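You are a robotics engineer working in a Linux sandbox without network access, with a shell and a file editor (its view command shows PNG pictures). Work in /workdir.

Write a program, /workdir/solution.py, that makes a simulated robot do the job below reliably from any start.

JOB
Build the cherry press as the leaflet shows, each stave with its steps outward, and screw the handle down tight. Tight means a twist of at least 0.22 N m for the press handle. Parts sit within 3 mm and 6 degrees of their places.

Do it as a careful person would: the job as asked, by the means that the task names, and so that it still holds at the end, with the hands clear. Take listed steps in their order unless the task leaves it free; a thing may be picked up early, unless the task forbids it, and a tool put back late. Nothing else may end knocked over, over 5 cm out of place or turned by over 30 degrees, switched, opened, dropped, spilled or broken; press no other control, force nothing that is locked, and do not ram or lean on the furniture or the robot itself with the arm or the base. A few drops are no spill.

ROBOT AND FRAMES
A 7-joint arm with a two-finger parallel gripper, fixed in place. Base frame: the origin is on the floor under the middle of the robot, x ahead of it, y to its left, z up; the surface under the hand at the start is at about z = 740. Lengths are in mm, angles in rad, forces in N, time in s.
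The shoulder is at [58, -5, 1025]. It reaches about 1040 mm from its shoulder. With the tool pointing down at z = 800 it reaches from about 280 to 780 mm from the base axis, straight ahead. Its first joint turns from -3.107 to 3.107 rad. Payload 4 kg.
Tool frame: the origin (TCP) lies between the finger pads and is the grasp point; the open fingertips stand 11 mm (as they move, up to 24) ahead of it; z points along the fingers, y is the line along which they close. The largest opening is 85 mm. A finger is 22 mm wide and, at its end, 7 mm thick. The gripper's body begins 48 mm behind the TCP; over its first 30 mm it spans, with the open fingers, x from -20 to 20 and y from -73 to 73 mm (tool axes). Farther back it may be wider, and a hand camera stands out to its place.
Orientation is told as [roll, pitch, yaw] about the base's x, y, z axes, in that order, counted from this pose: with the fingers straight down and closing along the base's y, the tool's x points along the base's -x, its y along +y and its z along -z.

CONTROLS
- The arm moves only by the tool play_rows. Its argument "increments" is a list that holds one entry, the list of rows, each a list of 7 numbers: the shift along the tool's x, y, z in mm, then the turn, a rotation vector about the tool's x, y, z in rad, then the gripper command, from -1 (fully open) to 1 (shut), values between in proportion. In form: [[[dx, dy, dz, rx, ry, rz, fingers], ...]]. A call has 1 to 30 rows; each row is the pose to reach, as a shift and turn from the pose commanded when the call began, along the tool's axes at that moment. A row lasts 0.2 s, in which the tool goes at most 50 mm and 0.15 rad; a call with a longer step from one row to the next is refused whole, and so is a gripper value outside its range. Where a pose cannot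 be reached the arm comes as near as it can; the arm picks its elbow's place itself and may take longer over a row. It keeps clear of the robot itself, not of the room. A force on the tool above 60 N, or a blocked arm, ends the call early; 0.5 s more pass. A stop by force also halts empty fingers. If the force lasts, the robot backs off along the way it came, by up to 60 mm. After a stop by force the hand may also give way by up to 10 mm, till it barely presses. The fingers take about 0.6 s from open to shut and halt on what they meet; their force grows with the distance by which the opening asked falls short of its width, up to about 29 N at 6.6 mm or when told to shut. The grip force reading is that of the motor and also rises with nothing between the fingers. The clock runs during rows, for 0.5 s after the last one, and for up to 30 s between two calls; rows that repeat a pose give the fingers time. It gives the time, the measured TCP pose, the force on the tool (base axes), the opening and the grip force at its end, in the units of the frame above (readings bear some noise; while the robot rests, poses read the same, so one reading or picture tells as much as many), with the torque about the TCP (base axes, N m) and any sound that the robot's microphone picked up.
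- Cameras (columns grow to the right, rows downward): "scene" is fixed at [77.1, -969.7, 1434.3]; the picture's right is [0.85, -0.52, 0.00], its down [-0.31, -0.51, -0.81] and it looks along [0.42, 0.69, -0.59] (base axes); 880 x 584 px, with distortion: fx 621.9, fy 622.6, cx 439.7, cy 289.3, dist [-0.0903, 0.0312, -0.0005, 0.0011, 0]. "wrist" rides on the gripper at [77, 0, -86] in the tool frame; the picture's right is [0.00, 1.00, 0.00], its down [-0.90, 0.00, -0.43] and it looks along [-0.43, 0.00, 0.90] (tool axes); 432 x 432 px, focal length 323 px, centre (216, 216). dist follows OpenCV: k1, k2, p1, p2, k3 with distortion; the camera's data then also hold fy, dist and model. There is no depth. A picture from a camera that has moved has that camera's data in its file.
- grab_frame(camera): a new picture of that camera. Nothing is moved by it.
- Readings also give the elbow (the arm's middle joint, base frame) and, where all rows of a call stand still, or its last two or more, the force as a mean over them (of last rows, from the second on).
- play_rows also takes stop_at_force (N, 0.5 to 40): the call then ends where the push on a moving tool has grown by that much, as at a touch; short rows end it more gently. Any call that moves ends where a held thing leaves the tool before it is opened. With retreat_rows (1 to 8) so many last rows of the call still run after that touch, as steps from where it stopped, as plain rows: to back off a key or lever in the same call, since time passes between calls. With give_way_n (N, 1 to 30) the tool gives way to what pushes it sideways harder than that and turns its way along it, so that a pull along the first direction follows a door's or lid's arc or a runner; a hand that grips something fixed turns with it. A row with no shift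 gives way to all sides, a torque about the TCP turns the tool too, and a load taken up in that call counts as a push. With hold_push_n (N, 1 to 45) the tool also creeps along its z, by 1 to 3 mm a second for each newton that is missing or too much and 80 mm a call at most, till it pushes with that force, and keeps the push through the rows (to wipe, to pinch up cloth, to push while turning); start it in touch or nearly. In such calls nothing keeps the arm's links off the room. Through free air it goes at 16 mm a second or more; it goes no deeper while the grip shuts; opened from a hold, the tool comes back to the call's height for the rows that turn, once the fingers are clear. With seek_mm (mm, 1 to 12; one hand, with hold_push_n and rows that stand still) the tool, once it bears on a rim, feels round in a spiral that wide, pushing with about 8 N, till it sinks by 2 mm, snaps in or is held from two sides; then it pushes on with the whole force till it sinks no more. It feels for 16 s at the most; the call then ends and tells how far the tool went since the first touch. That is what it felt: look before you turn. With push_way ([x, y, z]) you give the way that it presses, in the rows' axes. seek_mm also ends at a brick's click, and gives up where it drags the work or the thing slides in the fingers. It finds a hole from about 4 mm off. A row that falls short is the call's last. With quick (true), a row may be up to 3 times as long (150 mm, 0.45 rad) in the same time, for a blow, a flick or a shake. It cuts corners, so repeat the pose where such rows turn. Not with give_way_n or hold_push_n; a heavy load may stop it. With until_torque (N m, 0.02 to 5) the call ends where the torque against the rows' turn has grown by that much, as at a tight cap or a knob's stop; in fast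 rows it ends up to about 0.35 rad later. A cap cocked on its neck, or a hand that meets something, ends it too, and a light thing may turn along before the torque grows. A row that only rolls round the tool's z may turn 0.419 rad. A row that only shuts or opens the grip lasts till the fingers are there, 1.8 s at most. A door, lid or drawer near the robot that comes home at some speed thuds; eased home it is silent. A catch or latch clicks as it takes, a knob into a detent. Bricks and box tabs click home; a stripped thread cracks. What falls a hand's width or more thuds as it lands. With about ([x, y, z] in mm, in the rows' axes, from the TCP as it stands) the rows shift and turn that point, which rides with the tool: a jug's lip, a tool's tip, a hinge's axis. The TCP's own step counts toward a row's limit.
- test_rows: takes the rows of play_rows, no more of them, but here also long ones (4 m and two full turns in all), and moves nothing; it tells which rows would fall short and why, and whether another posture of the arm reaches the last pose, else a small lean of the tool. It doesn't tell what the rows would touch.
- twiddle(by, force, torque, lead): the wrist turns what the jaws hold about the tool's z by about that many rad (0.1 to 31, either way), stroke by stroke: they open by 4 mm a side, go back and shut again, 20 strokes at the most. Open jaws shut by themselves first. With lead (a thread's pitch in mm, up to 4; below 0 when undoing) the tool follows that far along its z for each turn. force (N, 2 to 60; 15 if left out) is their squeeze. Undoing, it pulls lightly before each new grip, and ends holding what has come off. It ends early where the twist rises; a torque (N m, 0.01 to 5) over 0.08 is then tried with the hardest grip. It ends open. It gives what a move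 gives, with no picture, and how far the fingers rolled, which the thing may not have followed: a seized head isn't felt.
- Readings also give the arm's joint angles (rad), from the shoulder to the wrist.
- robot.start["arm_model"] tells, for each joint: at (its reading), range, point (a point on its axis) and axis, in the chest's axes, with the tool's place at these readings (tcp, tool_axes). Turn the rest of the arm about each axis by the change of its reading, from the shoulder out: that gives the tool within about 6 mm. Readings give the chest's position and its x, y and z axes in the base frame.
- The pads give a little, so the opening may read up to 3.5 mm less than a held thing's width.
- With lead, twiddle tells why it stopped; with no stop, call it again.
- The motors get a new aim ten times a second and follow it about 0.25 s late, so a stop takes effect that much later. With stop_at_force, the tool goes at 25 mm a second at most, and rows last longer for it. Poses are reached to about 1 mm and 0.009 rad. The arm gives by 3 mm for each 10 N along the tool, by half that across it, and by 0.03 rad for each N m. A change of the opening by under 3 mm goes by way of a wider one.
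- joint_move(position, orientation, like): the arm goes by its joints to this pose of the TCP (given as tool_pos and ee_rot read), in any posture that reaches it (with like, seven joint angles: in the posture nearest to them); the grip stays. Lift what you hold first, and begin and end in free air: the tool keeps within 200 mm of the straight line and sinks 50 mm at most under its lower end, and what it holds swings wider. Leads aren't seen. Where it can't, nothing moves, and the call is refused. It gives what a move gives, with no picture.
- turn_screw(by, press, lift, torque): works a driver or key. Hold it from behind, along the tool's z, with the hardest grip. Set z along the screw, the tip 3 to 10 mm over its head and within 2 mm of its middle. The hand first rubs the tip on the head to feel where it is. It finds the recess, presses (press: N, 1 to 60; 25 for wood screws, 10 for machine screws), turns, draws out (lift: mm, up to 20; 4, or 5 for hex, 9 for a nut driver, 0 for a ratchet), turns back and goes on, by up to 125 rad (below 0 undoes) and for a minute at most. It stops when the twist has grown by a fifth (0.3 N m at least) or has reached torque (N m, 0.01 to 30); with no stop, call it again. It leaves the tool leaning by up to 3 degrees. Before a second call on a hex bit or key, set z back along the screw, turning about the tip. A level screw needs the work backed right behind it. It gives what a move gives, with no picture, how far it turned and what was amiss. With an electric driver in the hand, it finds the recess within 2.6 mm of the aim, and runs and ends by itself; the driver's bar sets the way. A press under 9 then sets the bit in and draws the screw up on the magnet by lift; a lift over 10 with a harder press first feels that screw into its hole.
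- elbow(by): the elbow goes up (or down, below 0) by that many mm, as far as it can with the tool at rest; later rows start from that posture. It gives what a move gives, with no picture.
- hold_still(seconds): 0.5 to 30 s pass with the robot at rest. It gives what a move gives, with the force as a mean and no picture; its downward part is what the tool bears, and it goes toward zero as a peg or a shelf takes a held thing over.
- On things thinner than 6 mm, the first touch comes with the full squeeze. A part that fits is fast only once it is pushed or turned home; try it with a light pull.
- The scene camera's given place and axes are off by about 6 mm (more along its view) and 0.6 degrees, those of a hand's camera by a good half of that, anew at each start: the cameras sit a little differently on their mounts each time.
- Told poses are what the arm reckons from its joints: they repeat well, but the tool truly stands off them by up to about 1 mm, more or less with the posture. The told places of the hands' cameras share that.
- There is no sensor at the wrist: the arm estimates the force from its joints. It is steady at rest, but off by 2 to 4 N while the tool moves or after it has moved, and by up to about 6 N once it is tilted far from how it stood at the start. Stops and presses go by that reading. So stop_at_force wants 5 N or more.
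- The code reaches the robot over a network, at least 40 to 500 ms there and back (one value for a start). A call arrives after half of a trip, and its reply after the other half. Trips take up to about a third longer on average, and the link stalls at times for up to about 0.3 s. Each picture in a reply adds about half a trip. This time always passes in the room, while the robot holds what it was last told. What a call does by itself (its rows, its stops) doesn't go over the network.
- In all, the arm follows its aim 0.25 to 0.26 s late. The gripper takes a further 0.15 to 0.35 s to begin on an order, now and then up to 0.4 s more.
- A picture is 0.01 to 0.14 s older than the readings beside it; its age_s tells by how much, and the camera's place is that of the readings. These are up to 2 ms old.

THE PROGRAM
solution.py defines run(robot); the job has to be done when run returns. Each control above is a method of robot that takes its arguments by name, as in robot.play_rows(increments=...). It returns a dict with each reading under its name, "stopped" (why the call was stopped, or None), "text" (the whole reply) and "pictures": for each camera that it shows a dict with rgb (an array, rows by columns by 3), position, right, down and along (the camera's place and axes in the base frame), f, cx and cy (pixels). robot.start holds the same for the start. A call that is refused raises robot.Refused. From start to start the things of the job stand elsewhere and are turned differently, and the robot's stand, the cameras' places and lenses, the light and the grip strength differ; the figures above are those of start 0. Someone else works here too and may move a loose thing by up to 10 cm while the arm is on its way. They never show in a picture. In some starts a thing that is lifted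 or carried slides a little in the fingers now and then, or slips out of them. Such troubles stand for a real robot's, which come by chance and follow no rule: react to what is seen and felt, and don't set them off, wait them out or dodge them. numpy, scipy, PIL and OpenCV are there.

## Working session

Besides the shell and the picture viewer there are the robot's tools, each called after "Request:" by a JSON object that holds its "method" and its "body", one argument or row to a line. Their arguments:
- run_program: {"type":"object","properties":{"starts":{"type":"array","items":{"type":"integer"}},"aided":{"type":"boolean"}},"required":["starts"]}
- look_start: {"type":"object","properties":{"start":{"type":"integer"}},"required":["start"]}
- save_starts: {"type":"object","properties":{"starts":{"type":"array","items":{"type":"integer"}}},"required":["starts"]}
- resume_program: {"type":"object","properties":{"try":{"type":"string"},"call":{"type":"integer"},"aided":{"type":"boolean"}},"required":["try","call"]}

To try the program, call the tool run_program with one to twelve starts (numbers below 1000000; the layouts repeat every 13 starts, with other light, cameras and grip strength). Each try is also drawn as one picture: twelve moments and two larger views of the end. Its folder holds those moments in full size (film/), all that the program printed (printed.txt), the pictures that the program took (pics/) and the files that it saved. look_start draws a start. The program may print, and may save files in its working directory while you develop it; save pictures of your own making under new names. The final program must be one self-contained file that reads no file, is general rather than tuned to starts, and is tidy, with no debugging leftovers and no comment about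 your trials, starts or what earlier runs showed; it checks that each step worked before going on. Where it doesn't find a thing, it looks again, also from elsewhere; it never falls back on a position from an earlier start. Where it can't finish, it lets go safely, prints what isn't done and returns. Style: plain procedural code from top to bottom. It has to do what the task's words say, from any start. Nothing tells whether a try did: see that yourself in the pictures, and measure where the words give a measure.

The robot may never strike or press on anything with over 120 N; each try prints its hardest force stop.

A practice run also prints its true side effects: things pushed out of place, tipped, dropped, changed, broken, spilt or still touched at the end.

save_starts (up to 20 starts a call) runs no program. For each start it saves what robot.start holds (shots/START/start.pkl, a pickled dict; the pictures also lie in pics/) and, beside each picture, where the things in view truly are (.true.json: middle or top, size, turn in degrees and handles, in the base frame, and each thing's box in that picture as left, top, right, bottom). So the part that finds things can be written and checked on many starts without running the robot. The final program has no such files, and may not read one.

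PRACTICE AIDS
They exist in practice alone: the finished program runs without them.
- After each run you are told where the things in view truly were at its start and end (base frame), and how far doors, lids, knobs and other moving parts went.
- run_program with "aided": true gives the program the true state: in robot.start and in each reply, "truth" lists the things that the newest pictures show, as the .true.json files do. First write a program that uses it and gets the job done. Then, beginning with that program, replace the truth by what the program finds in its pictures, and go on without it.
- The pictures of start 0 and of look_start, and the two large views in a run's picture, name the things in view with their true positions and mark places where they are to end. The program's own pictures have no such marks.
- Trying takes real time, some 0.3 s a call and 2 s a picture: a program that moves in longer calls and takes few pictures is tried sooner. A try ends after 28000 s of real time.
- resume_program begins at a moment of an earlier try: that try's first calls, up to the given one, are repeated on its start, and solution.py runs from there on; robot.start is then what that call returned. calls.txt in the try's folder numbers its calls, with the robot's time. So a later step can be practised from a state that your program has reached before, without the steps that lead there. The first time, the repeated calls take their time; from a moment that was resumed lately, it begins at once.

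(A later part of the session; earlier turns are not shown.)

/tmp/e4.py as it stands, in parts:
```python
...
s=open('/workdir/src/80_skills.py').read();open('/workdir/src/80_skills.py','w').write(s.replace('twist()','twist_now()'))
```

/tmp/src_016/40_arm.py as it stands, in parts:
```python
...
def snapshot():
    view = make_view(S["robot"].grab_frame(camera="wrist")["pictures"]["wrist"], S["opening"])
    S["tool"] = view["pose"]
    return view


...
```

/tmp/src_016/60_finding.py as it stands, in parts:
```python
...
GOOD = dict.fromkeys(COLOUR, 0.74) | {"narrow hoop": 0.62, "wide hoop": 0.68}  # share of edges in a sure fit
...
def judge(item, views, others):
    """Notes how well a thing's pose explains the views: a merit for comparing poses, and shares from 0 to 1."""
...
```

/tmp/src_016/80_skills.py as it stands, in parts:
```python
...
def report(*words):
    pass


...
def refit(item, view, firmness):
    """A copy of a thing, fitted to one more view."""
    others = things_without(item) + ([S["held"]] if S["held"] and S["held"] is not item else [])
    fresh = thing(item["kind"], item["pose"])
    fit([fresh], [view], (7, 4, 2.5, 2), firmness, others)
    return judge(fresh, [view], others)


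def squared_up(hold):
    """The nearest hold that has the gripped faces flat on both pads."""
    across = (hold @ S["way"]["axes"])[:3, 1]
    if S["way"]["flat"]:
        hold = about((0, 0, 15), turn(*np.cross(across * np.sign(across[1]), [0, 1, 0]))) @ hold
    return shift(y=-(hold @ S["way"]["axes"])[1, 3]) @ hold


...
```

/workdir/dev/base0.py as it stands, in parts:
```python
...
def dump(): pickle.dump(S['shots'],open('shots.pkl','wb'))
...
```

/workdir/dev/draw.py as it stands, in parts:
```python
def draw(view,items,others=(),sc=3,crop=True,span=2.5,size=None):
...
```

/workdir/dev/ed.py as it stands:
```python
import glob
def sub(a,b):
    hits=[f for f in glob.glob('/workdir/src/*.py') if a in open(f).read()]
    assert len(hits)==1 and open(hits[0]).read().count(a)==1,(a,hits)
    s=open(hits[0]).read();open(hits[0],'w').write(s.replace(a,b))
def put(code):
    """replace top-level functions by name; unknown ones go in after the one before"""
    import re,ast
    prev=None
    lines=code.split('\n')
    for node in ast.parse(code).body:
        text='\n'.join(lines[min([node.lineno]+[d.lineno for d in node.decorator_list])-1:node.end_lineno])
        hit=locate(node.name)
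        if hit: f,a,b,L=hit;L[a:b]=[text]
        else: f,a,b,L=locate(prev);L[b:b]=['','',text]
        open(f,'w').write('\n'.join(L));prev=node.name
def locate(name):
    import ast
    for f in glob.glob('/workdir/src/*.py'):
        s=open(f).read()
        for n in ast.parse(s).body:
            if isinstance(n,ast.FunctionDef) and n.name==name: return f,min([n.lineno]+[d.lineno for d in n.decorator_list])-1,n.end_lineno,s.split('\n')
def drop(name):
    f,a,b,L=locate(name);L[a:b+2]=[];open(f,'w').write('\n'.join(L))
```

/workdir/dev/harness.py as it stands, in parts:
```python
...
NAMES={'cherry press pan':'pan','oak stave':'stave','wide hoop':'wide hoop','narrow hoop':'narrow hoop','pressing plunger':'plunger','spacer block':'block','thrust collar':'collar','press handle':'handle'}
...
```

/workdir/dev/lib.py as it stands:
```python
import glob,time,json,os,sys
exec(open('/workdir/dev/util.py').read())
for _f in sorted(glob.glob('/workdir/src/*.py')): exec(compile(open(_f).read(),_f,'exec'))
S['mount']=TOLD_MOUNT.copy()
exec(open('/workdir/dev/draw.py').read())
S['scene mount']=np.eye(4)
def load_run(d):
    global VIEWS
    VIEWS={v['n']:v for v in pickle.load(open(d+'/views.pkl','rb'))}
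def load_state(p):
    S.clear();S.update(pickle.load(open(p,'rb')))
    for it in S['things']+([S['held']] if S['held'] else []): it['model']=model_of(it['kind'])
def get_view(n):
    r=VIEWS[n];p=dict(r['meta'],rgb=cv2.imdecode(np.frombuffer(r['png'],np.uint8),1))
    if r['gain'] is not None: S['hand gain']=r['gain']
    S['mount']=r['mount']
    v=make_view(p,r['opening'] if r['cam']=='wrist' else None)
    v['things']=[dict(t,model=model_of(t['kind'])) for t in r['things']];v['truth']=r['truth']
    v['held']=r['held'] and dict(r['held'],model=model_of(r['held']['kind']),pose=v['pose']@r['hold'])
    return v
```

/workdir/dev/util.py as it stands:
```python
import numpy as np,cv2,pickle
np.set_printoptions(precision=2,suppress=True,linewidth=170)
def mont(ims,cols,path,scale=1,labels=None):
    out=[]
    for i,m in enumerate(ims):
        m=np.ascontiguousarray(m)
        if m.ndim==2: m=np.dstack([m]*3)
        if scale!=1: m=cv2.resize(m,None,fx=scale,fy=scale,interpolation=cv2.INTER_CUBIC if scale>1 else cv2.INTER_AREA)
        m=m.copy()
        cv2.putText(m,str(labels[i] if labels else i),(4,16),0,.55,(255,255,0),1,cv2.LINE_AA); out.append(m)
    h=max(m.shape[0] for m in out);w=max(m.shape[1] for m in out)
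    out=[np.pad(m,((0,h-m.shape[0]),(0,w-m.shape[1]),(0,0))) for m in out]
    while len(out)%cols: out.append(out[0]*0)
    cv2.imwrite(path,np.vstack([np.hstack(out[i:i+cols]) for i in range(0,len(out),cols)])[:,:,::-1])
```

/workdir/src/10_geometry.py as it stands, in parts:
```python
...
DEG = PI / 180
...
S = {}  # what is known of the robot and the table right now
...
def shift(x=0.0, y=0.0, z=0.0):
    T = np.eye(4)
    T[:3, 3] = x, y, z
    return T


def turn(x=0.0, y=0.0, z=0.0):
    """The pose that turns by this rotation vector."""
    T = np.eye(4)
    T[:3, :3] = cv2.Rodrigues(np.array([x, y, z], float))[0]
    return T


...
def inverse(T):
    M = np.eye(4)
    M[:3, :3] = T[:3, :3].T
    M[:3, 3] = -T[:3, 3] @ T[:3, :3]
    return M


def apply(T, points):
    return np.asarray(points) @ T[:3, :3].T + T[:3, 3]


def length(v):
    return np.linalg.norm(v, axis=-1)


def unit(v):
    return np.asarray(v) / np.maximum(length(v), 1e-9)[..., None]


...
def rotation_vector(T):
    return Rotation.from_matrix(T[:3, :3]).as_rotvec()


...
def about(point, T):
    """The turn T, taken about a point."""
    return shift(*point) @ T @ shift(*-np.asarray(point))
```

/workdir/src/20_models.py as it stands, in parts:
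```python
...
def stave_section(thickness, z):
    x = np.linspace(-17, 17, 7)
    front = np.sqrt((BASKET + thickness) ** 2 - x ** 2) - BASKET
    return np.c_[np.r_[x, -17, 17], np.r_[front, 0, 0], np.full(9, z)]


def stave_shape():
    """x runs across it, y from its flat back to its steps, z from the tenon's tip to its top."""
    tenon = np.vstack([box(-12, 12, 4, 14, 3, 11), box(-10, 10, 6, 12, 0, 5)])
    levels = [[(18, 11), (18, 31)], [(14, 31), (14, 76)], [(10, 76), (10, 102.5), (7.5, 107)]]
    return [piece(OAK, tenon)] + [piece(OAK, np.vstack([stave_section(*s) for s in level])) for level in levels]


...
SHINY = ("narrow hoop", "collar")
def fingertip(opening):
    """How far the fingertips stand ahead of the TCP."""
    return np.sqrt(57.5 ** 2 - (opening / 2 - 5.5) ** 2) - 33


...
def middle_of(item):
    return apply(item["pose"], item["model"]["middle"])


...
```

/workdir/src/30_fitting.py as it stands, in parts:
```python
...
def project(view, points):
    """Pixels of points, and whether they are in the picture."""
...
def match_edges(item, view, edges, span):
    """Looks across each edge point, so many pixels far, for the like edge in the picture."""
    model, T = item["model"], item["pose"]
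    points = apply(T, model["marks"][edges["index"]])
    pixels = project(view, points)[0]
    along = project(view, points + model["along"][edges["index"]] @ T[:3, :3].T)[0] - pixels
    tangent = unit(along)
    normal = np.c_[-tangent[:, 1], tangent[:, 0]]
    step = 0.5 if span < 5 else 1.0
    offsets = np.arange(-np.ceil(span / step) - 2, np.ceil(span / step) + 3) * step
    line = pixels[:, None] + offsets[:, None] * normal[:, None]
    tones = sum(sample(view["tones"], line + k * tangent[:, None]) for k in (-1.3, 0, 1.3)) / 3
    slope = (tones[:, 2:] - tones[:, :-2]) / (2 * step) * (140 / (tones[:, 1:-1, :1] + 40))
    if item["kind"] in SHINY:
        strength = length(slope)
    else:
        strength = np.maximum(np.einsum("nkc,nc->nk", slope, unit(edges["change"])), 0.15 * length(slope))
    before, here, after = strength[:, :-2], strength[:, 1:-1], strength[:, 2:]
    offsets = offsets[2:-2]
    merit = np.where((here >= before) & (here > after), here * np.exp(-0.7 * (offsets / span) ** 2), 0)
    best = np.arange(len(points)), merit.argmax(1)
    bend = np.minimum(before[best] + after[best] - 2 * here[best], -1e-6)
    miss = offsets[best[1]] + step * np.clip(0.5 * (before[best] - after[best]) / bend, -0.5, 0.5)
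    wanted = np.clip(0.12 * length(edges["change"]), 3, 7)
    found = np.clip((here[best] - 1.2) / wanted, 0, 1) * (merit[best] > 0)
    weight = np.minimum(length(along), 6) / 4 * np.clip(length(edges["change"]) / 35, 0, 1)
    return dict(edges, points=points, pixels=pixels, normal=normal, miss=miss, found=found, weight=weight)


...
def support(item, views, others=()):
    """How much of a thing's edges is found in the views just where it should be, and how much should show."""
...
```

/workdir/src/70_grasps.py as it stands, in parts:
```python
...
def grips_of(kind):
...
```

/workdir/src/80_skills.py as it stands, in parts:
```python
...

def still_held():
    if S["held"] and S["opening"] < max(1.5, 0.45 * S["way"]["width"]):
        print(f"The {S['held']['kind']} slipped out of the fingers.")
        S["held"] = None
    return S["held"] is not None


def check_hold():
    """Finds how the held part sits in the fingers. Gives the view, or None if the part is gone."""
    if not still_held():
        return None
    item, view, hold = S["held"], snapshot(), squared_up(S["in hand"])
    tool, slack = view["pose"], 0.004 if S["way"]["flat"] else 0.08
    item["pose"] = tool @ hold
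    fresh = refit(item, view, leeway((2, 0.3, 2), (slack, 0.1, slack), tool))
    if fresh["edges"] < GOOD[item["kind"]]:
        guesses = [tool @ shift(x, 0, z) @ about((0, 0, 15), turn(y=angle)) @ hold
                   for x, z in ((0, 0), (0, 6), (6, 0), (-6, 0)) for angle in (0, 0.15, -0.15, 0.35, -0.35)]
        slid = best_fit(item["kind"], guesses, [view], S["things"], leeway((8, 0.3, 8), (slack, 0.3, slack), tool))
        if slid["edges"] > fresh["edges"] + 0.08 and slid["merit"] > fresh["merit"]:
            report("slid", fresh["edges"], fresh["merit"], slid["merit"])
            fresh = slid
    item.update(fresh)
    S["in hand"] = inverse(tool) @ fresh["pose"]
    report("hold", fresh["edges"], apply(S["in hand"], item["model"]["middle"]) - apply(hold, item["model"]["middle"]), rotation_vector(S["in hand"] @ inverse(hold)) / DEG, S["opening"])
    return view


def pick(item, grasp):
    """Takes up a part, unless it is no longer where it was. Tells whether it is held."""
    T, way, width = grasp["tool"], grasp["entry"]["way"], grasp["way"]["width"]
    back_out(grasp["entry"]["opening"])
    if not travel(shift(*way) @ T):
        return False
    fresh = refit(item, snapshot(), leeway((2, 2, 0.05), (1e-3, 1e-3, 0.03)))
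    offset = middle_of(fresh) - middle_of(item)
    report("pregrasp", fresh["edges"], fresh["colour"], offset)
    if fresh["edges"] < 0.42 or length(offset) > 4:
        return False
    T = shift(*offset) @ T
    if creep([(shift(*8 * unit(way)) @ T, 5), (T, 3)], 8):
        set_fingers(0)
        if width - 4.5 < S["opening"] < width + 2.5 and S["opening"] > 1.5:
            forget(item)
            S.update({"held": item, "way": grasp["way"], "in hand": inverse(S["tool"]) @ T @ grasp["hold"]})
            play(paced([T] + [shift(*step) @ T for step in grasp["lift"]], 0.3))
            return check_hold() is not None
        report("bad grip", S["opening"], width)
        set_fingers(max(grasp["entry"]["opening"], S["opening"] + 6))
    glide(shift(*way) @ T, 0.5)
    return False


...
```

View /workdir/v/a.png

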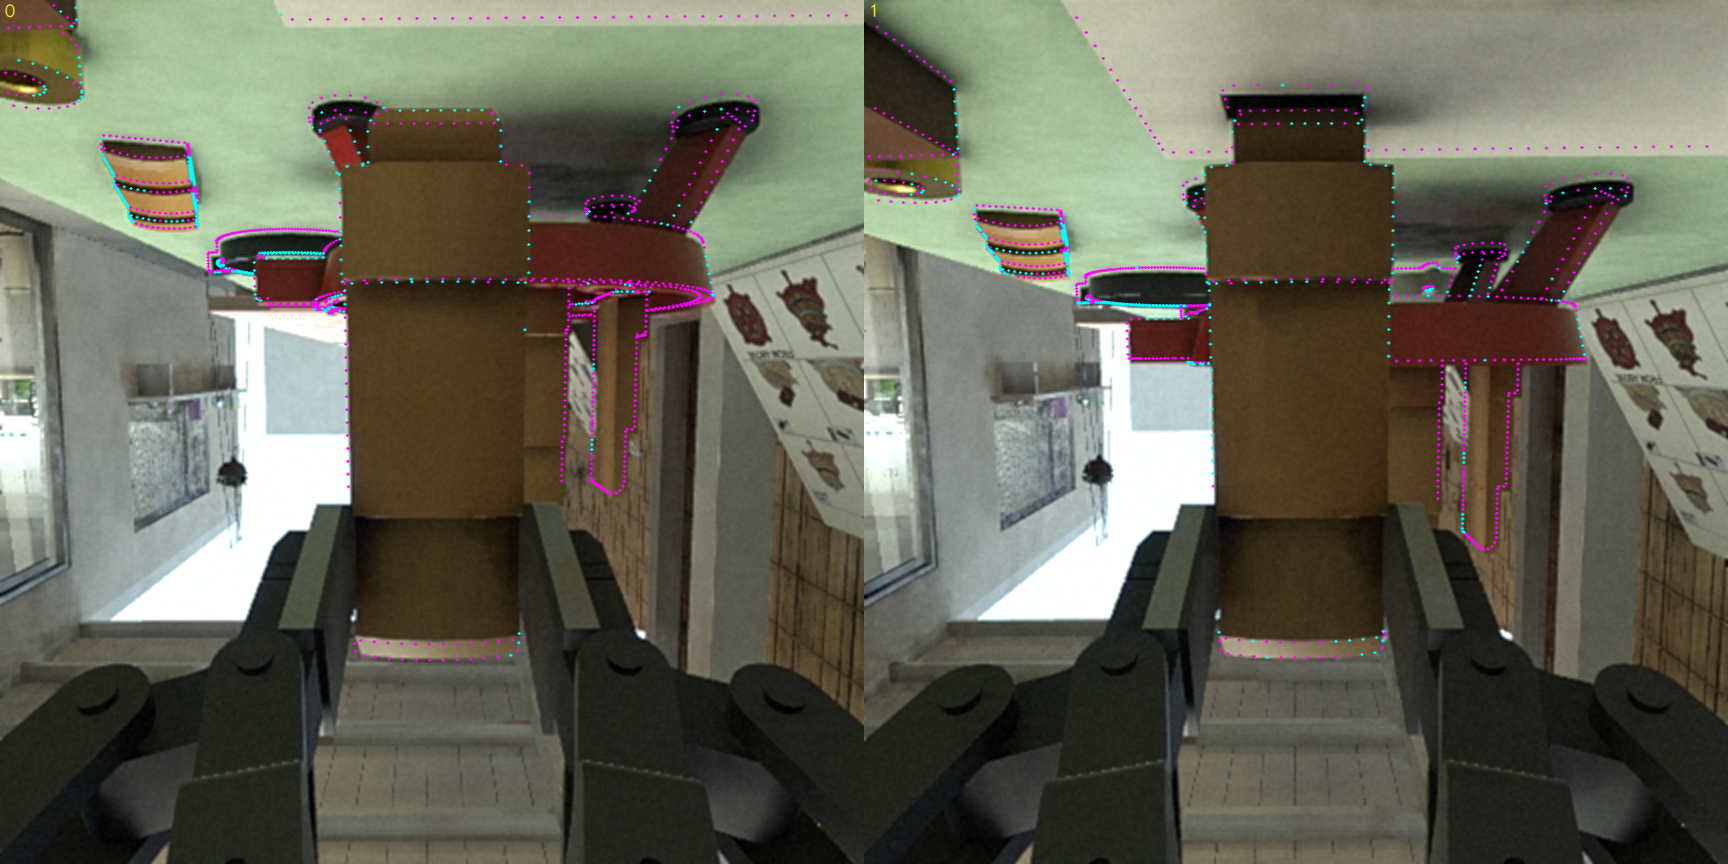

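```bash
cd /workdir && cat > /tmp/e2.py <<'EOF'
exec(open('/workdir/dev/ed.py').read())
put('''
def leeway(shifts, turns, axes=None, pivot=(0, 0, 0)):
    """How firmly a pose is believed: from the likely errors along and about some axes (else the base's).

    The turns are about a pivot, given from the thing's middle.
    """
    R = np.kron(np.eye(2), np.eye(3) if axes is None else axes[:3, :3])
    R[3:, :3] = np.cross(pivot, R[:3, :3].T).T
    return R @ np.diag(1 / np.r_[shifts, turns] ** 2) @ R.T
''')
put('''
def still_held():
    if S["held"] and S["opening"] < max(1.5, 0.45 * S["way"]["width"]):
        print(f"The {S['held']['kind']} slipped out of the fingers.")
        S["held"] = None
    return S["held"] is not None


def fit_hold(view, moves, slide, swing, twist=0.004):
    """The best fit of the held part, from guesses that move it in the fingers; it may slide, swing and twist so much."""
    item, tool, pads = S["held"], view["pose"], (0, 0, fingertip(S["opening"]) - 6)
    twist, fits = twist if S["way"]["flat"] else max(twist, swing), []
    for move in moves:
        item["pose"] = tool @ about(pads, move) @ S["as gripped"]
        firmness = leeway((slide, 0.3 + 10 * twist, slide), (twist, swing, twist), tool, apply(tool, pads) - middle_of(item))
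        fits.append(refit(item, view, firmness))
    return max(fits, key=lambda each: each["merit"])


def check_hold():
    """Finds how the held part sits in the fingers. Gives the view, or None if the part is gone.

    One picture tells little about depth, so the part counts as having slid or swung only where that fits clearly better.
    """
    if not still_held():
        return None
    item, view = S["held"], snapshot()
    down = -view["pose"][2, :3] * (1, 0, 1)
    slides = [shift(*far * down) for far in (5, 10, 17, 25)] + [shift(x=6), shift(x=-6), shift(z=-5)]
    swings = [shift(*far * down) @ turn(y=angle) for far in (0, 7) for angle in (0, 0.12, -0.12, 0.3, -0.3)]
    twists = [shift(*7 * down) @ turn(*angle * axis) for angle in (0.25, -0.25, 0.6, -0.6) for axis in np.eye(3)]
    best = firm = fit_hold(view, [np.eye(4)], 0.5, 0.008)
    for enough, moves, freedom in ((1, slides[:1], (6, 0.008)), (GOOD[item["kind"]], slides[1:], (6, 0.008)),
                                   (1, swings[:1], (0.7, 0.2)), (GOOD[item["kind"]] - 0.1, swings[1:], (3, 0.2)),
                                   (0.45, twists, (6, 0.3, 0.3))):
        if best["edges"] < enough:
            other = fit_hold(view, moves, *freedom)
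            if other["edges"] > max(0.45, best["edges"] + 0.05) and other["merit"] > best["merit"] + 8:
                report("slid", freedom, best["edges"], other["edges"], best["merit"], other["merit"])
                best = other
    hold = S["in hand"]
    item.update(best)
    S["in hand"] = inverse(view["pose"]) @ best["pose"]
    if best is not firm:
        S["as gripped"] = S["in hand"]
    report("hold", best["edges"], apply(S["in hand"], item["model"]["middle"]) - apply(hold, item["model"]["middle"]), rotation_vector(S["in hand"] @ inverse(hold)) / DEG, S["opening"])
    return view
''')
sub('''            S.update({"held": item, "way": grasp["way"], "in hand": inverse(S["tool"]) @ T @ grasp["hold"]})
''','''            S.update(held=item, way=grasp["way"])
            S["in hand"] = S["as gripped"] = squared_up(inverse(S["tool"]) @ T @ grasp["hold"])
''')
EOF
python3 /tmp/e2.py; cat > dev/holds.py <<'EOF'
# holds.py RUNGLOB: replay check_hold on stored views, compare with truth
exec(open('/workdir/dev/lib.py').read())
import collections
np.set_printoptions(precision=1,suppress=True,linewidth=160)
ST=collections.defaultdict(list);TH=float(os.environ.get('TH',3))
for d in [x for a in sys.argv[1:] for x in sorted(glob.glob('runs/'+a))]:
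    load_run(d);load_state(sorted(glob.glob(d+'/state_*'))[0]);L=[l.split() for l in open(d+'/log.txt')]
    ns=[int(w[0]) for w in L if len(w)>1 and w[1]=='hold'];downs={int(w[0])+1 for w in L if len(w)>1 and w[1]=='down'}
    plans=[(int(w[0]),w[-2]) for w in L if len(w)>1 and w[1]=='plan'];npl=0;last=None
    for n in ns:
        v=get_view(n);it=v['held'];pn,name=[(k,p) for k,p in plans if k<n][-1]
        if it['kind']=='plunger':
            npl+=1
            if npl>6: continue
        if os.environ.get('K') and os.environ['K'] not in it['kind']+name: continue
        hold=VIEWS[n]['hold']
        if pn!=last:
            ways=[w for w in grips_of(it['kind']) if w['name']==name];last=pn
            S['way']=min(ways,key=lambda w:abs((hold@w['axes'])[1,3])+50*(1-abs((hold@w['axes'])[1,1])))
            S['in hand']=S['as gripped']=squared_up(hold)
        S.update({'things':v['things'],'held':it,'opening':v['opening']});snapshot=lambda:v
        R=[];report=lambda *w:R.append(w)
        before=apply(v['pose']@S['as gripped'],it['model']['middle']);check_hold()
        c=[t for t in v['truth'] if NAMES.get(t['name'])==it['kind']]
        if not c: continue
        t=min(c,key=lambda t:length(t['centre']-before));e=middle_of(it)-t['centre'];ST[it['kind'],name,n in downs].append([length(e),it['edges']])
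        sl=[w for w in R if w[0]=='slid']
        if length(e)>TH or sl and os.environ.get('ALL'): print(d[-3:],n,it['kind'][:4],name,'DOWN' if n in downs else '','was %.0f'%length(before-t['centre']),'now',e,'e%.2f due%.0f'%(it['edges'],support(it,[v],v['things'])[1]),' '.join('%s %.2f>%.2f +%.0f'%(w[1],w[2],w[3],w[5]-w[4]) for w in sl))
pickle.dump(dict(ST),open('/tmp/holds_%s.pkl'%os.environ.get('TAG','a'),'wb'))
for k,x in sorted(ST.items()): x=np.array(x);print(k,len(x),'err',np.percentile(x[:,0],[50,90,100]),'edges',np.percentile(x[:,1]*100,[0,10,50]).round())
EOF
export OMP_NUM_THREADS=1; (time TH=3.2 python3 dev/holds.py "016_start10*" > /tmp/h1.txt) 2>&1 | grep real & TAG=b TH=3.2 python3 dev/holds.py "016_start11*" > /tmp/h2.txt; wait; wc -l /tmp/h?.txt; head -70 /tmp/h1.txt | cut -c1-130
```

```text
real	3m25.455s
  46 /tmp/h1.txt
  32 /tmp/h2.txt
  78 total
104 570 stav top DOWN was 3 now [-1.6  2.8  0.9] e0.50 due100 
105 295 stav top  was 2 now [ 1.2 -0.3 -4.3] e0.70 due55 (6, 0.008) 0.60>0.70 +9
105 298 stav top DOWN was 4 now [ 1.1  0.4 -3.6] e0.69 due55 
105 591 stav top  was 24 now [-0.7 11.5 20.6] e0.14 due140 
105 597 stav top  was 24 now [  4.5 -15.7  -0.7] e0.48 due166 (6, 0.3, 0.3) 0.09>0.48 +229
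106 359 stav top DOWN was 1 now [-2.4 -2.6 -0. ] e0.53 due147 (6, 0.008) 0.46>0.53 +14
106 669 stav top  was 0 now [-0.5  5.1 -4.6] e0.64 due138 (6, 0.008) 0.53>0.64 +27
106 671 stav top  was 6 now [ 0.2  4.5 -4.4] e0.65 due139 
106 673 stav top  was 6 now [-0.1  4.7 -4.4] e0.50 due103 
106 676 stav top DOWN was 6 now [ 0.8  4.  -4.8] e0.45 due88 
108 68 stav width DOWN was 3 now [-0.1 -3.  -1.4] e0.80 due40 
108 470 stav top  was 1 now [-1.7 -0.1 -3.2] e0.58 due149 (6, 0.008) 0.53>0.58 +10
108 472 stav top  was 4 now [-2.5 -0.4 -3.1] e0.58 due146 
108 475 stav top  was 4 now [-1.9  0.1 -3.1] e0.57 due148 
108 477 stav top  was 4 now [-2.2  0.4 -3. ] e0.57 due146 
108 480 stav top DOWN was 4 now [-2.1 -0.1 -3. ] e0.63 due126 
109 390 stav width  was 92 now [36.8 36.8 75.7] e0.17 due149 
109 646 stav top  was 4 now [-0.9 -3.1 -1.3] e0.63 due152 
109 653 stav top  was 4 now [-1.2 -3.3 -1.3] e0.65 due153 
109 655 stav top  was 4 now [-1.1 -3.5 -3.4] e0.52 due118 (3, 0.2) 0.47>0.52 +11
109 658 stav top  was 5 now [-1.2 -3.8 -2.6] e0.64 due154 
109 660 stav top  was 5 now [-0.6 -4.2 -2.6] e0.66 due155 
109 662 stav top  was 5 now [-1.  -3.2 -2.9] e0.51 due118 
109 665 stav top DOWN was 5 now [-0.9 -3.6 -3.1] e0.49 due105 
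('block', 'width', False) 12 err [1.1 1.6 1.6] edges [59. 72. 80.]
('block', 'width', True) 6 err [0.9 1.1 1.3] edges [56. 61. 69.]
('collar', 'rim', False) 6 err [0.8 1.1 1.4] edges [81. 82. 85.]
('collar', 'rim', True) 3 err [0.8 1.1 1.2] edges [83. 84. 86.]
('handle', 'askew', False) 3 err [1.2 1.4 1.5] edges [57. 57. 59.]
('handle', 'askew', True) 1 err [0.6 0.6 0.6] edges [57. 57. 57.]
('handle', 'hub', False) 7 err [0.9 1.2 1.5] edges [66. 67. 72.]
('handle', 'hub', True) 3 err [1.3 1.4 1.4] edges [62. 62. 62.]
('narrow hoop', 'lug', False) 21 err [1.  2.2 3. ] edges [82. 83. 89.]
('narrow hoop', 'lug', True) 14 err [0.9 2.1 2.7] edges [72. 73. 82.]
('narrow hoop', 'wall', False) 3 err [2.2 2.7 2.9] edges [81. 81. 83.]
('narrow hoop', 'wall', True) 1 err [2.5 2.5 2.5] edges [70. 70. 70.]
('plunger', 'stem', False) 21 err [1.1 2.2 2.8] edges [62. 65. 77.]
('plunger', 'stem', True) 9 err [1.3 1.9 2. ] edges [64. 65. 70.]
('stave', 'middle', False) 13 err [0.8 1.2 1.4] edges [62. 63. 68.]
('stave', 'middle', True) 4 err [0.8 1.1 1.2] edges [64. 65. 73.]
('stave', 'top', False) 194 err [ 1.1  2.9 23.6] edges [14. 55. 63.]
('stave', 'top', True) 57 err [1.1 3.  6.3] edges [40. 50. 59.]
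('stave', 'width', False) 232 err [ 1.1  2.2 91.9] edges [17. 63. 74.]
('stave', 'width', True) 75 err [1.1 2.4 3.3] edges [59. 68. 75.]
('wide hoop', 'lug', False) 21 err [1.  2.3 3. ] edges [69. 73. 79.]
('wide hoop', 'lug', True) 14 err [1.1 2.4 2.6] edges [58. 68. 73.]
```

```bash
cd /workdir && grep -v "^(" /tmp/h2.txt | cut -c1-130; cat dev/zoom.py; OMP_NUM_THREADS=1 python3 dev/zoom.py 106:669 109:646 108:470 105:295 105:591
```

```text
111 668 wide lug DOWN was 0 now [-3.  -3.4 15.1] e0.49 due14 (3, 0.2) 0.24>0.49 +10
111 791 wide lug DOWN was 1 now [-3.1 -2.8 12.3] e0.54 due11 (3, 0.2) 0.00>0.54 +9
113 748 wide lug  was 2 now [ 3.6 -2.1  3.7] e0.57 due21 (6, 0.008) 0.31>0.57 +16
113 750 wide lug  was 5 now [ 3.4 -2.   3.1] e0.57 due21 
113 753 wide lug DOWN was 5 now [ 3.5 -2.1  3.1] e0.57 due21 
114 428 stav width  was 45 now [ -9.2 -12.1  42. ] e0.03 due130 
114 633 stav top  was 1 now [ 0.4  3.6 -3.8] e0.69 due140 (6, 0.008) 0.53>0.69 +39
114 827 stav top  was 1 now [-0.2  0.3 -5.9] e0.59 due63 (6, 0.008) 0.52>0.59 +11
114 830 stav top  was 6 now [-1.1  0.2 -5.4] e0.60 due62 
114 832 stav top  was 5 now [-0.6 -0.  -4.8] e0.58 due63 
114 835 stav top DOWN was 6 now [-0.7  0.8 -5.7] e0.57 due61 
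114 893 stav width DOWN was 11 now [-1.9 -7.8  4.8] e0.16 due205 
# zoom.py RUN:n ... : raw and overlay crops of the held part
exec(open('/workdir/dev/lib.py').read())
ims=[];lab=[];raws=[]
for a in sys.argv[1:]:
    r,n=a.split(':');d=sorted(glob.glob('runs/*start'+r))[-1];load_run(d);n=min(VIEWS,key=lambda k:abs(k-int(n)));v=get_view(n);it=v['held']
    c=project(v,middle_of(it))[0];h=int(os.environ.get('H',100));c=np.clip(c,h,432-h).astype(int);sc=170/h
    for its,L in(([],raws),([it],ims)):
        im=draw(v,its,crop=False,sc=sc);x,y=((c-h)*sc).astype(int);L.append(np.ascontiguousarray(im[y:y+340,x:x+340]))
    lab.append(a)
mont(raws+ims,len(ims),'v/a.png',labels=lab+lab)
```

View /workdir/v/a.png

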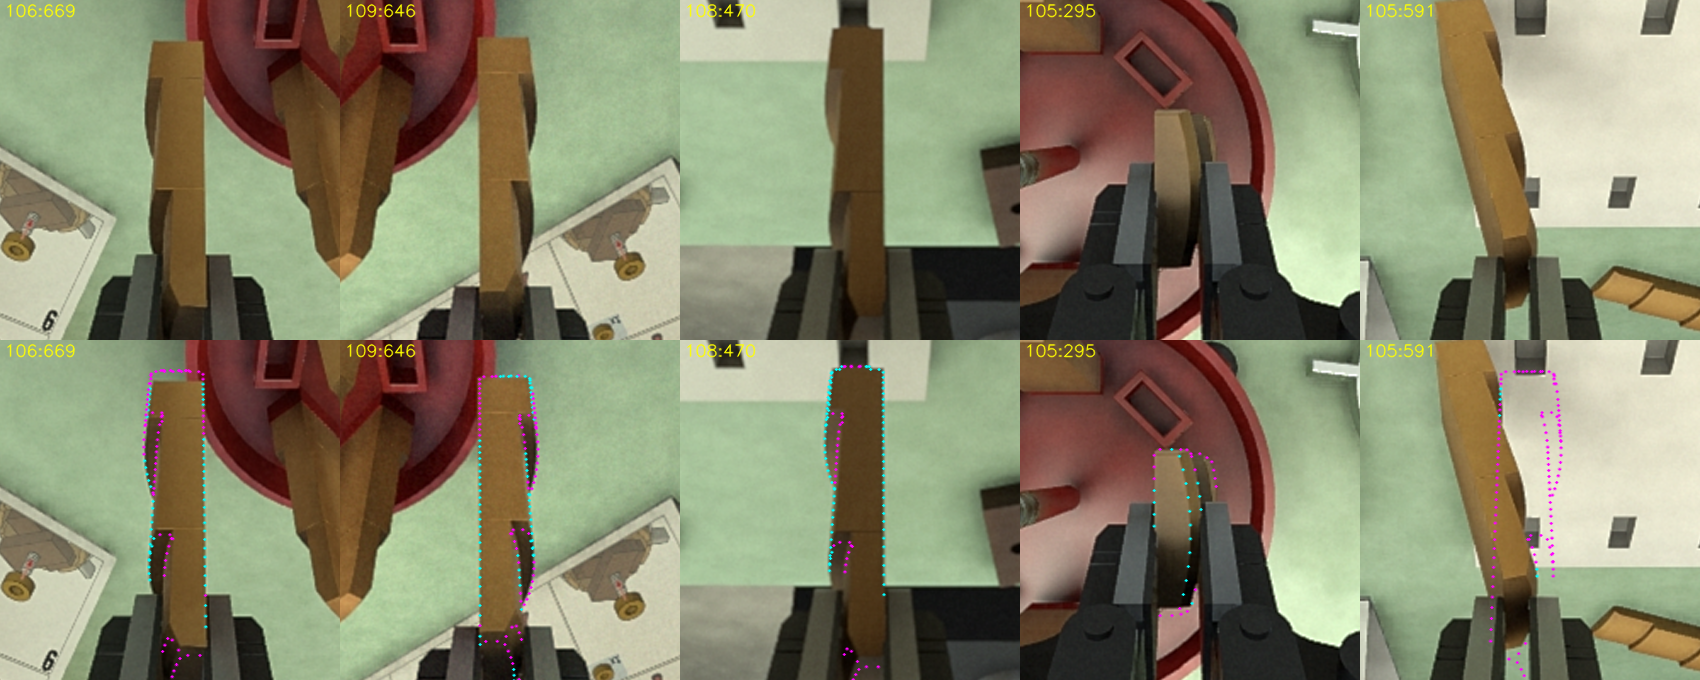

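```bash
cd /workdir && cat > /tmp/e3.py <<'EOF'
exec(open('/workdir/dev/ed.py').read())
sub("np.r_[front, 0, 0], np.full(9, z)]","np.r_[front, 0.25, 0.25], np.full(9, z)]")
sub("[[(18, 11), (18, 31)],","[[(17.7, 11), (17.7, 31)],")
put('''
def fit_hold(view, moves, slide, swing, twist=0.004):
    """The best fit of the held part from guesses that move it in the fingers, in axes with z downhill on the pads.

    It may slide downhill, swing on the pads and twist between them by so much.
    """
    item, tool, fits = S["held"], view["pose"], []
    pads = shift(z=fingertip(S["opening"]) - 6) @ turn(y=np.arctan2(-tool[2, 0], -tool[2, 2]))
    aside = 0.5 + slide * min(1, length(tool[2, :3] - S["first up"]) + 3 * twist)
    twist = twist if S["way"]["flat"] else max(twist, swing)
    for move in moves:
        item["pose"] = tool @ pads @ move @ inverse(pads) @ S["as gripped"]
        pivot = (tool @ pads)[:3, 3] - middle_of(item)
        fits.append(refit(item, view, leeway((aside, 0.3 + 10 * twist, slide), (twist, swing, twist), tool @ pads, pivot)))
    return max(fits, key=lambda each: each["merit"])
''')
sub('''    down = -view["pose"][2, :3] * (1, 0, 1)
    slides = [shift(*far * down) for far in (5, 10, 17, 25)] + [shift(x=6), shift(x=-6), shift(z=-5)]
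    swings = [shift(*far * down) @ turn(y=angle) for far in (0, 7) for angle in (0, 0.12, -0.12, 0.3, -0.3)]
    twists = [shift(*7 * down) @ turn(*angle * axis) for angle in (0.25, -0.25, 0.6, -0.6) for axis in np.eye(3)]
''','''    slides = [shift(z=far) for far in (4, 10, 17, 25, -5)] + [shift(x=6), shift(x=-6)]
    swings = [shift(z=far) @ turn(y=angle) for far in (0, 7) for angle in (0, 0.12, -0.12, 0.3, -0.3)]
    twists = [shift(z=far) @ turn(*angle * axis) for far in (4, 16) for angle in (0.25, -0.25) for axis in np.eye(3)]
''')
sub('''other["merit"] > best["merit"] + 8:''','''other["merit"] > max(20, best["merit"] + 8):''')
sub('''            S.update(held=item, way=grasp["way"])
''','''            S["held"], S["way"], S["first up"] = item, grasp["way"], T[2, :3]
''')
EOF
python3 /tmp/e3.py; sed -i "s/S\['in hand'\]=S\['as gripped'\]=squared_up(hold)/S['in hand']=S['as gripped']=squared_up(hold);S['first up']=v['pose'][2,:3]/" dev/holds.py
sed -i "s/        v=get_view(n);it=v\['held'\];pn/        v=get_view(n);S['mount']=MOUNTS.get(d,S['mount']);it=v['held'];pn/; s/^import collections/import collections\nMOUNTS=pickle.load(open('\/tmp\/mounts.pkl','rb'))/" dev/holds.py
export OMP_NUM_THREADS=1; (time TH=3 python3 dev/holds.py "016_start10*" > /tmp/h1.txt) 2>&1 | grep real & TAG=b TH=3 python3 dev/holds.py "016_start11*" > /tmp/h2.txt; wait; cat /tmp/h1.txt /tmp/h2.txt | grep -v "^('[bchnp]" | cut -c1-130 | head -60
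```

```text
real	3m31.512s
104 117 stav width  was 3 now [-1.   2.8 -0. ] e0.71 due125 
104 427 stav top  was 3 now [-0.   2.9 -0.9] e0.43 due101 
104 432 stav top  was 3 now [ 0.1  2.9 -1.3] e0.45 due99 
104 435 stav top DOWN was 3 now [ 1.3  2.7 -0.5] e0.45 due94 
104 570 stav top DOWN was 3 now [-1.4  2.7  0.3] e0.50 due103 
105 293 stav top  was 2 now [ 0.9 -0.1 -4.3] e0.69 due81 (6, 0.008) 0.56>0.69 +24
105 295 stav top  was 4 now [ 1.3 -0.  -4. ] e0.69 due55 
105 298 stav top DOWN was 4 now [ 1.5  0.5 -3.3] e0.65 due55 
105 591 stav top  was 24 now [ 1.6 -0.7 -2.5] e0.65 due137 (6, 0.3, 0.3) 0.13>0.65 +195
105 597 stav top  was 3 now [-0.4  1.1 -2.9] e0.82 due173 
105 701 stav top  was 27 now [-1.8  0.3 -2.6] e0.71 due135 (6, 0.008) 0.21>0.54 +156 (6, 0.008) 0.54>0.71 +58
106 448 stav top  was 1 now [1.1 0.9 4.1] e0.73 due85 (6, 0.008) 0.67>0.73 +11
106 450 stav top  was 4 now [0.8 0.3 4. ] e0.70 due85 
106 453 stav top DOWN was 4 now [0.9 0.3 3.5] e0.72 due85 
109 390 stav width  was 91 now [36.  35.6 74.9] e0.18 due147 
109 646 stav top  was 2 now [-0.9 -2.5 -1.6] e0.66 due152 (3, 0.2) 0.61>0.66 +12
109 653 stav top  was 3 now [-1.2 -2.7 -1.8] e0.66 due152 
109 658 stav top  was 3 now [-1.2 -2.5 -1.4] e0.65 due153 
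109 660 stav top  was 3 now [-0.6 -2.8 -1.5] e0.67 due154 
109 665 stav top DOWN was 3 now [-1.3  4.5  1.5] e0.51 due121 (6, 0.008) 0.45>0.51 +13
('stave', 'middle', False) 13 err [1.  1.2 1.6] edges [62. 66. 70.]
('stave', 'middle', True) 4 err [0.9 1.4 1.6] edges [66. 67. 71.]
('stave', 'top', False) 194 err [1.1 2.8 4.4] edges [42. 51. 65.]
('stave', 'top', True) 57 err [1.2 2.8 4.9] edges [41. 48. 56.]
('stave', 'width', False) 232 err [ 1.1  1.9 90.4] edges [18. 64. 74.]
('stave', 'width', True) 75 err [1.1 2.  2.7] edges [58. 68. 75.]
('wide hoop', 'lug', False) 21 err [0.9 1.6 2. ] edges [69. 73. 79.]
('wide hoop', 'lug', True) 14 err [1.1 1.7 1.8] edges [57. 69. 73.]
110 266 stav top  was 1 now [-6.9 -6.3 -4.2] e0.51 due221 (6, 0.3, 0.3) 0.44>0.51 +31
110 268 stav top  was 10 now [-6.4 -5.3 -3.8] e0.51 due218 
110 271 stav top DOWN was 10 now [-6.2 -5.9 -4.2] e0.35 due148 
114 428 stav width  was 45 now [ -9.1 -12.   41.9] e0.03 due130 
114 827 stav top  was 1 now [-0.4  0.2 -5.2] e0.59 due63 (6, 0.008) 0.50>0.59 +11
114 830 stav top  was 5 now [-1.1  0.  -4.7] e0.56 due61 
114 871 stav width  was 11 now [-2.3 -2.  -0.5] e0.49 due201 (6, 0.3, 0.3) 0.12>0.49 +145
114 888 stav width  was 2 now [-0.3  4.2  0.5] e0.60 due220 (6, 0.3, 0.3) 0.40>0.60 +76
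('stave', 'middle', False) 7 err [1.2 1.7 1.7] edges [75. 76. 80.]
('stave', 'middle', True) 2 err [1.5 1.5 1.5] edges [68. 69. 75.]
('stave', 'top', False) 145 err [ 0.9  1.4 10.2] edges [43. 51. 64.]
('stave', 'top', True) 48 err [1.  1.5 9.6] edges [35. 47. 55.]
('stave', 'width', False) 238 err [ 0.8  1.4 44.5] edges [ 3. 65. 79.]
('stave', 'width', True) 74 err [0.9 1.5 1.9] edges [59. 69. 76.]
('wide hoop', 'lug', False) 77 err [0.7 1.  1.1] edges [39. 77. 82.]
('wide hoop', 'lug', True) 42 err [0.7 1.2 1.4] edges [ 0. 45. 78.]
```

```bash
cd /workdir && cat > /tmp/d5.py <<'EOF'
exec(open('/workdir/dev/lib.py').read())
np.set_printoptions(precision=2,suppress=True,linewidth=160)
M=pickle.load(open('/tmp/mounts.pkl','rb'));ims=[]
for r,n in ((110,266),(104,427),(109,646)):
    d='runs/016_start%d'%r;load_run(d);load_state(sorted(glob.glob(d+'/state_*'))[0])
    v=get_view(n);S['mount']=M[d];it=v['held'];S['things']=v['things'];S['held']=it
    p0=it['pose'];f=refit(it,v,leeway((1,2,1),(0.03,0.01,0.03),v['pose']))
    print(r,judge(it,[v],v['things'])['edges'],f['edges'],apply(inverse(v['pose'])@f['pose'],(0,5,95)),rotation_vector(inverse(v['pose'])@f['pose']@inverse(p0)@v['pose'])/DEG)
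    c=project(v,middle_of(it))[0].astype(int);sc=4
    for x in (it,f):
        im=draw(v,[x],crop=False,sc=sc);ims.append(np.ascontiguousarray(im[(c[1]-95)*sc:(c[1]+95)*sc,(c[0]-35)*sc:(c[0]+35)*sc]))
mont(ims,6,'v/a.png')
EOF
OMP_NUM_THREADS=1 python3 /tmp/d5.py
```

```text
110 0.42433899450316714 0.446138416469085 [-3.34  0.02 19.33] [ 0.23  0.15 -0.18]
104 0.340104460343238 0.5212689064772423 [ 0.25 -0.05 16.83] [ 1.08 -0.32  0.88]
109 0.5837223736552745 0.6099150661854487 [ 3.79 -0.53 29.68] [ 0.48 -0.7   0.87]
```

View /workdir/v/a.png

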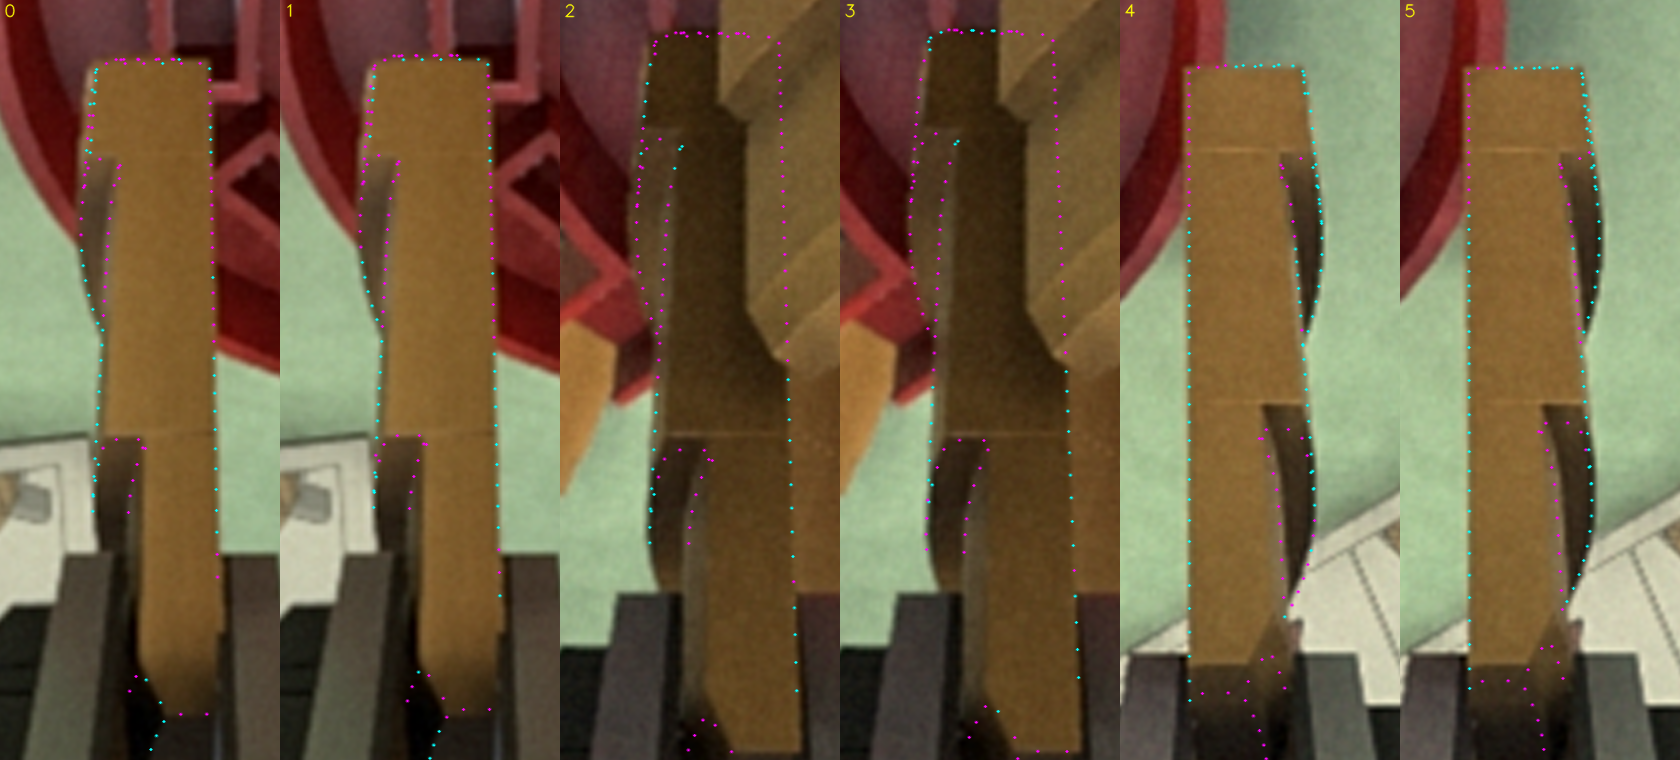

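```bash
cd /workdir && cat > /tmp/e4.py <<'EOF'
exec(open('/workdir/dev/ed.py').read())
sub('''    if item["kind"] in SHINY:
        strength = length(slope)
    else:
        strength = np.maximum(np.einsum("nkc,nc->nk", slope, unit(edges["change"])), 0.15 * length(slope))
''','''    unlike = 1.0 if item["kind"] in SHINY else 0.6 if view.get("in shadow") else 0.15
    strength = np.maximum(np.einsum("nkc,nc->nk", slope, unit(edges["change"])), unlike * length(slope))
''')
sub('''    item, tool, fits = S["held"], view["pose"], []
''','''    item, view, tool, fits = S["held"], view | {"in shadow": True}, view["pose"], []
''')
sub('''other["edges"] > max(0.45, best["edges"] + 0.05) and other["merit"] > max(20, best["merit"] + 8):''','''other["edges"] > max(0.45, best["edges"] + 0.05) and other["merit"] > max(20, best["merit"] + 12):''')
EOF
python3 /tmp/e4.py
export OMP_NUM_THREADS=1; (time TH=3 python3 dev/holds.py "016_start10*" > /tmp/h1.txt) 2>&1 | grep real & TAG=b TH=3 python3 dev/holds.py "016_start11*" > /tmp/h2.txt; wait; cat /tmp/h1.txt /tmp/h2.txt | grep -v "True)" | cut -c1-130 | head -60
```

```text
real	2m47.514s
104 570 stav top DOWN was 3 now [-1.4  2.7  0.5] e0.62 due100 
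105 298 stav top DOWN was 3 now [1.4 0.6 4.3] e0.77 due89 (6, 0.008) 0.69>0.77 +13
105 347 stav top  was 5 now [-1.3  0.6  3.5] e0.69 due145 
105 351 stav top  was 5 now [-1.1 -0.3  3.9] e0.72 due145 
105 353 stav top  was 4 now [-1.2 -0.   3.8] e0.72 due145 
105 591 stav top  was 24 now [-3.7  0.2  4.7] e0.72 due166 (6, 0.3, 0.3) 0.18>0.72 +214
105 597 stav top  was 6 now [ 0.1 -2.3  2.1] e0.87 due161 (6, 0.008) 0.82>0.87 +14
105 701 stav top  was 27 now [-1.8  0.3 -2.7] e0.71 due135 (6, 0.008) 0.23>0.56 +154 (6, 0.008) 0.56>0.71 +50
109 390 stav width  was 91 now [35.8 35.9 75. ] e0.20 due148 
109 653 stav top  was 3 now [-1.1 -2.8 -1.6] e0.80 due154 
109 658 stav top  was 3 now [-1.2 -2.7 -1.2] e0.79 due153 
109 660 stav top  was 3 now [-0.5 -3.  -1.2] e0.80 due154 
('block', 'width', False) 12 err [1.2 1.6 1.7] edges [79. 80. 86.]
('collar', 'rim', False) 6 err [0.6 1.  1.2] edges [81. 82. 84.]
('handle', 'askew', False) 3 err [1.1 1.3 1.3] edges [61. 62. 62.]
('handle', 'hub', False) 7 err [1.  1.3 1.6] edges [69. 70. 74.]
('narrow hoop', 'lug', False) 21 err [0.9 1.3 2.1] edges [82. 82. 89.]
('narrow hoop', 'wall', False) 3 err [2.2 2.6 2.7] edges [80. 80. 82.]
('plunger', 'stem', False) 21 err [1.  2.2 2.5] edges [72. 72. 80.]
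('stave', 'middle', False) 13 err [1.1 1.3 1.6] edges [71. 75. 78.]
('stave', 'top', False) 194 err [1.  2.6 6. ] edges [56. 67. 76.]
('stave', 'width', False) 232 err [ 1.   2.  90.6] edges [20. 71. 81.]
('wide hoop', 'lug', False) 21 err [0.9 1.5 2.1] edges [73. 76. 81.]
110 344 stav top  was 0 now [-9.2 -9.7  5.8] e0.72 due76 (3, 0.2) 0.62>0.72 +13
110 346 stav top  was 15 now [ -8.8 -10.1   6. ] e0.69 due50 
110 349 stav top DOWN was 14 now [-8.2 -9.4  5.3] e0.71 due76 
114 428 stav width  was 45 now [ -9.1 -12.   41.9] e0.04 due130 
114 871 stav width  was 11 now [-2.5 -2.  -0.1] e0.47 due209 (6, 0.3, 0.3) 0.15>0.47 +135
114 881 stav width DOWN was 3 now [ 2.4  3.1 -1.7] e0.69 due273 
114 893 stav width DOWN was 9 now [-0.3 -2.2  3.8] e0.28 due256 
114 897 stav width  was 9 now [-1.2 -8.  -4. ] e0.20 due212 
114 899 stav width  was 8 now [-1.9 -9.1 -1.1] e0.22 due215 
('block', 'width', False) 9 err [0.9 1.6 1.7] edges [80. 82. 86.]
('collar', 'rim', False) 7 err [0.6 1.  1.1] edges [83. 84. 87.]
('handle', 'askew', False) 3 err [1.1 1.4 1.5] edges [70. 70. 70.]
('handle', 'hub', False) 2 err [1.3 1.3 1.3] edges [69. 70. 71.]
('narrow hoop', 'lug', False) 30 err [0.7 1.1 1.3] edges [76. 79. 88.]
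('plunger', 'stem', False) 23 err [0.8 1.1 1.3] edges [63. 67. 71.]
('stave', 'middle', False) 7 err [1.2 1.6 1.6] edges [74. 75. 85.]
('stave', 'top', False) 145 err [ 0.8  1.3 14.7] edges [56. 68. 76.]
('stave', 'width', False) 238 err [ 0.8  1.4 44.6] edges [ 4. 73. 84.]
('wide hoop', 'lug', False) 77 err [0.7 1.  1.2] edges [57. 78. 85.]
```

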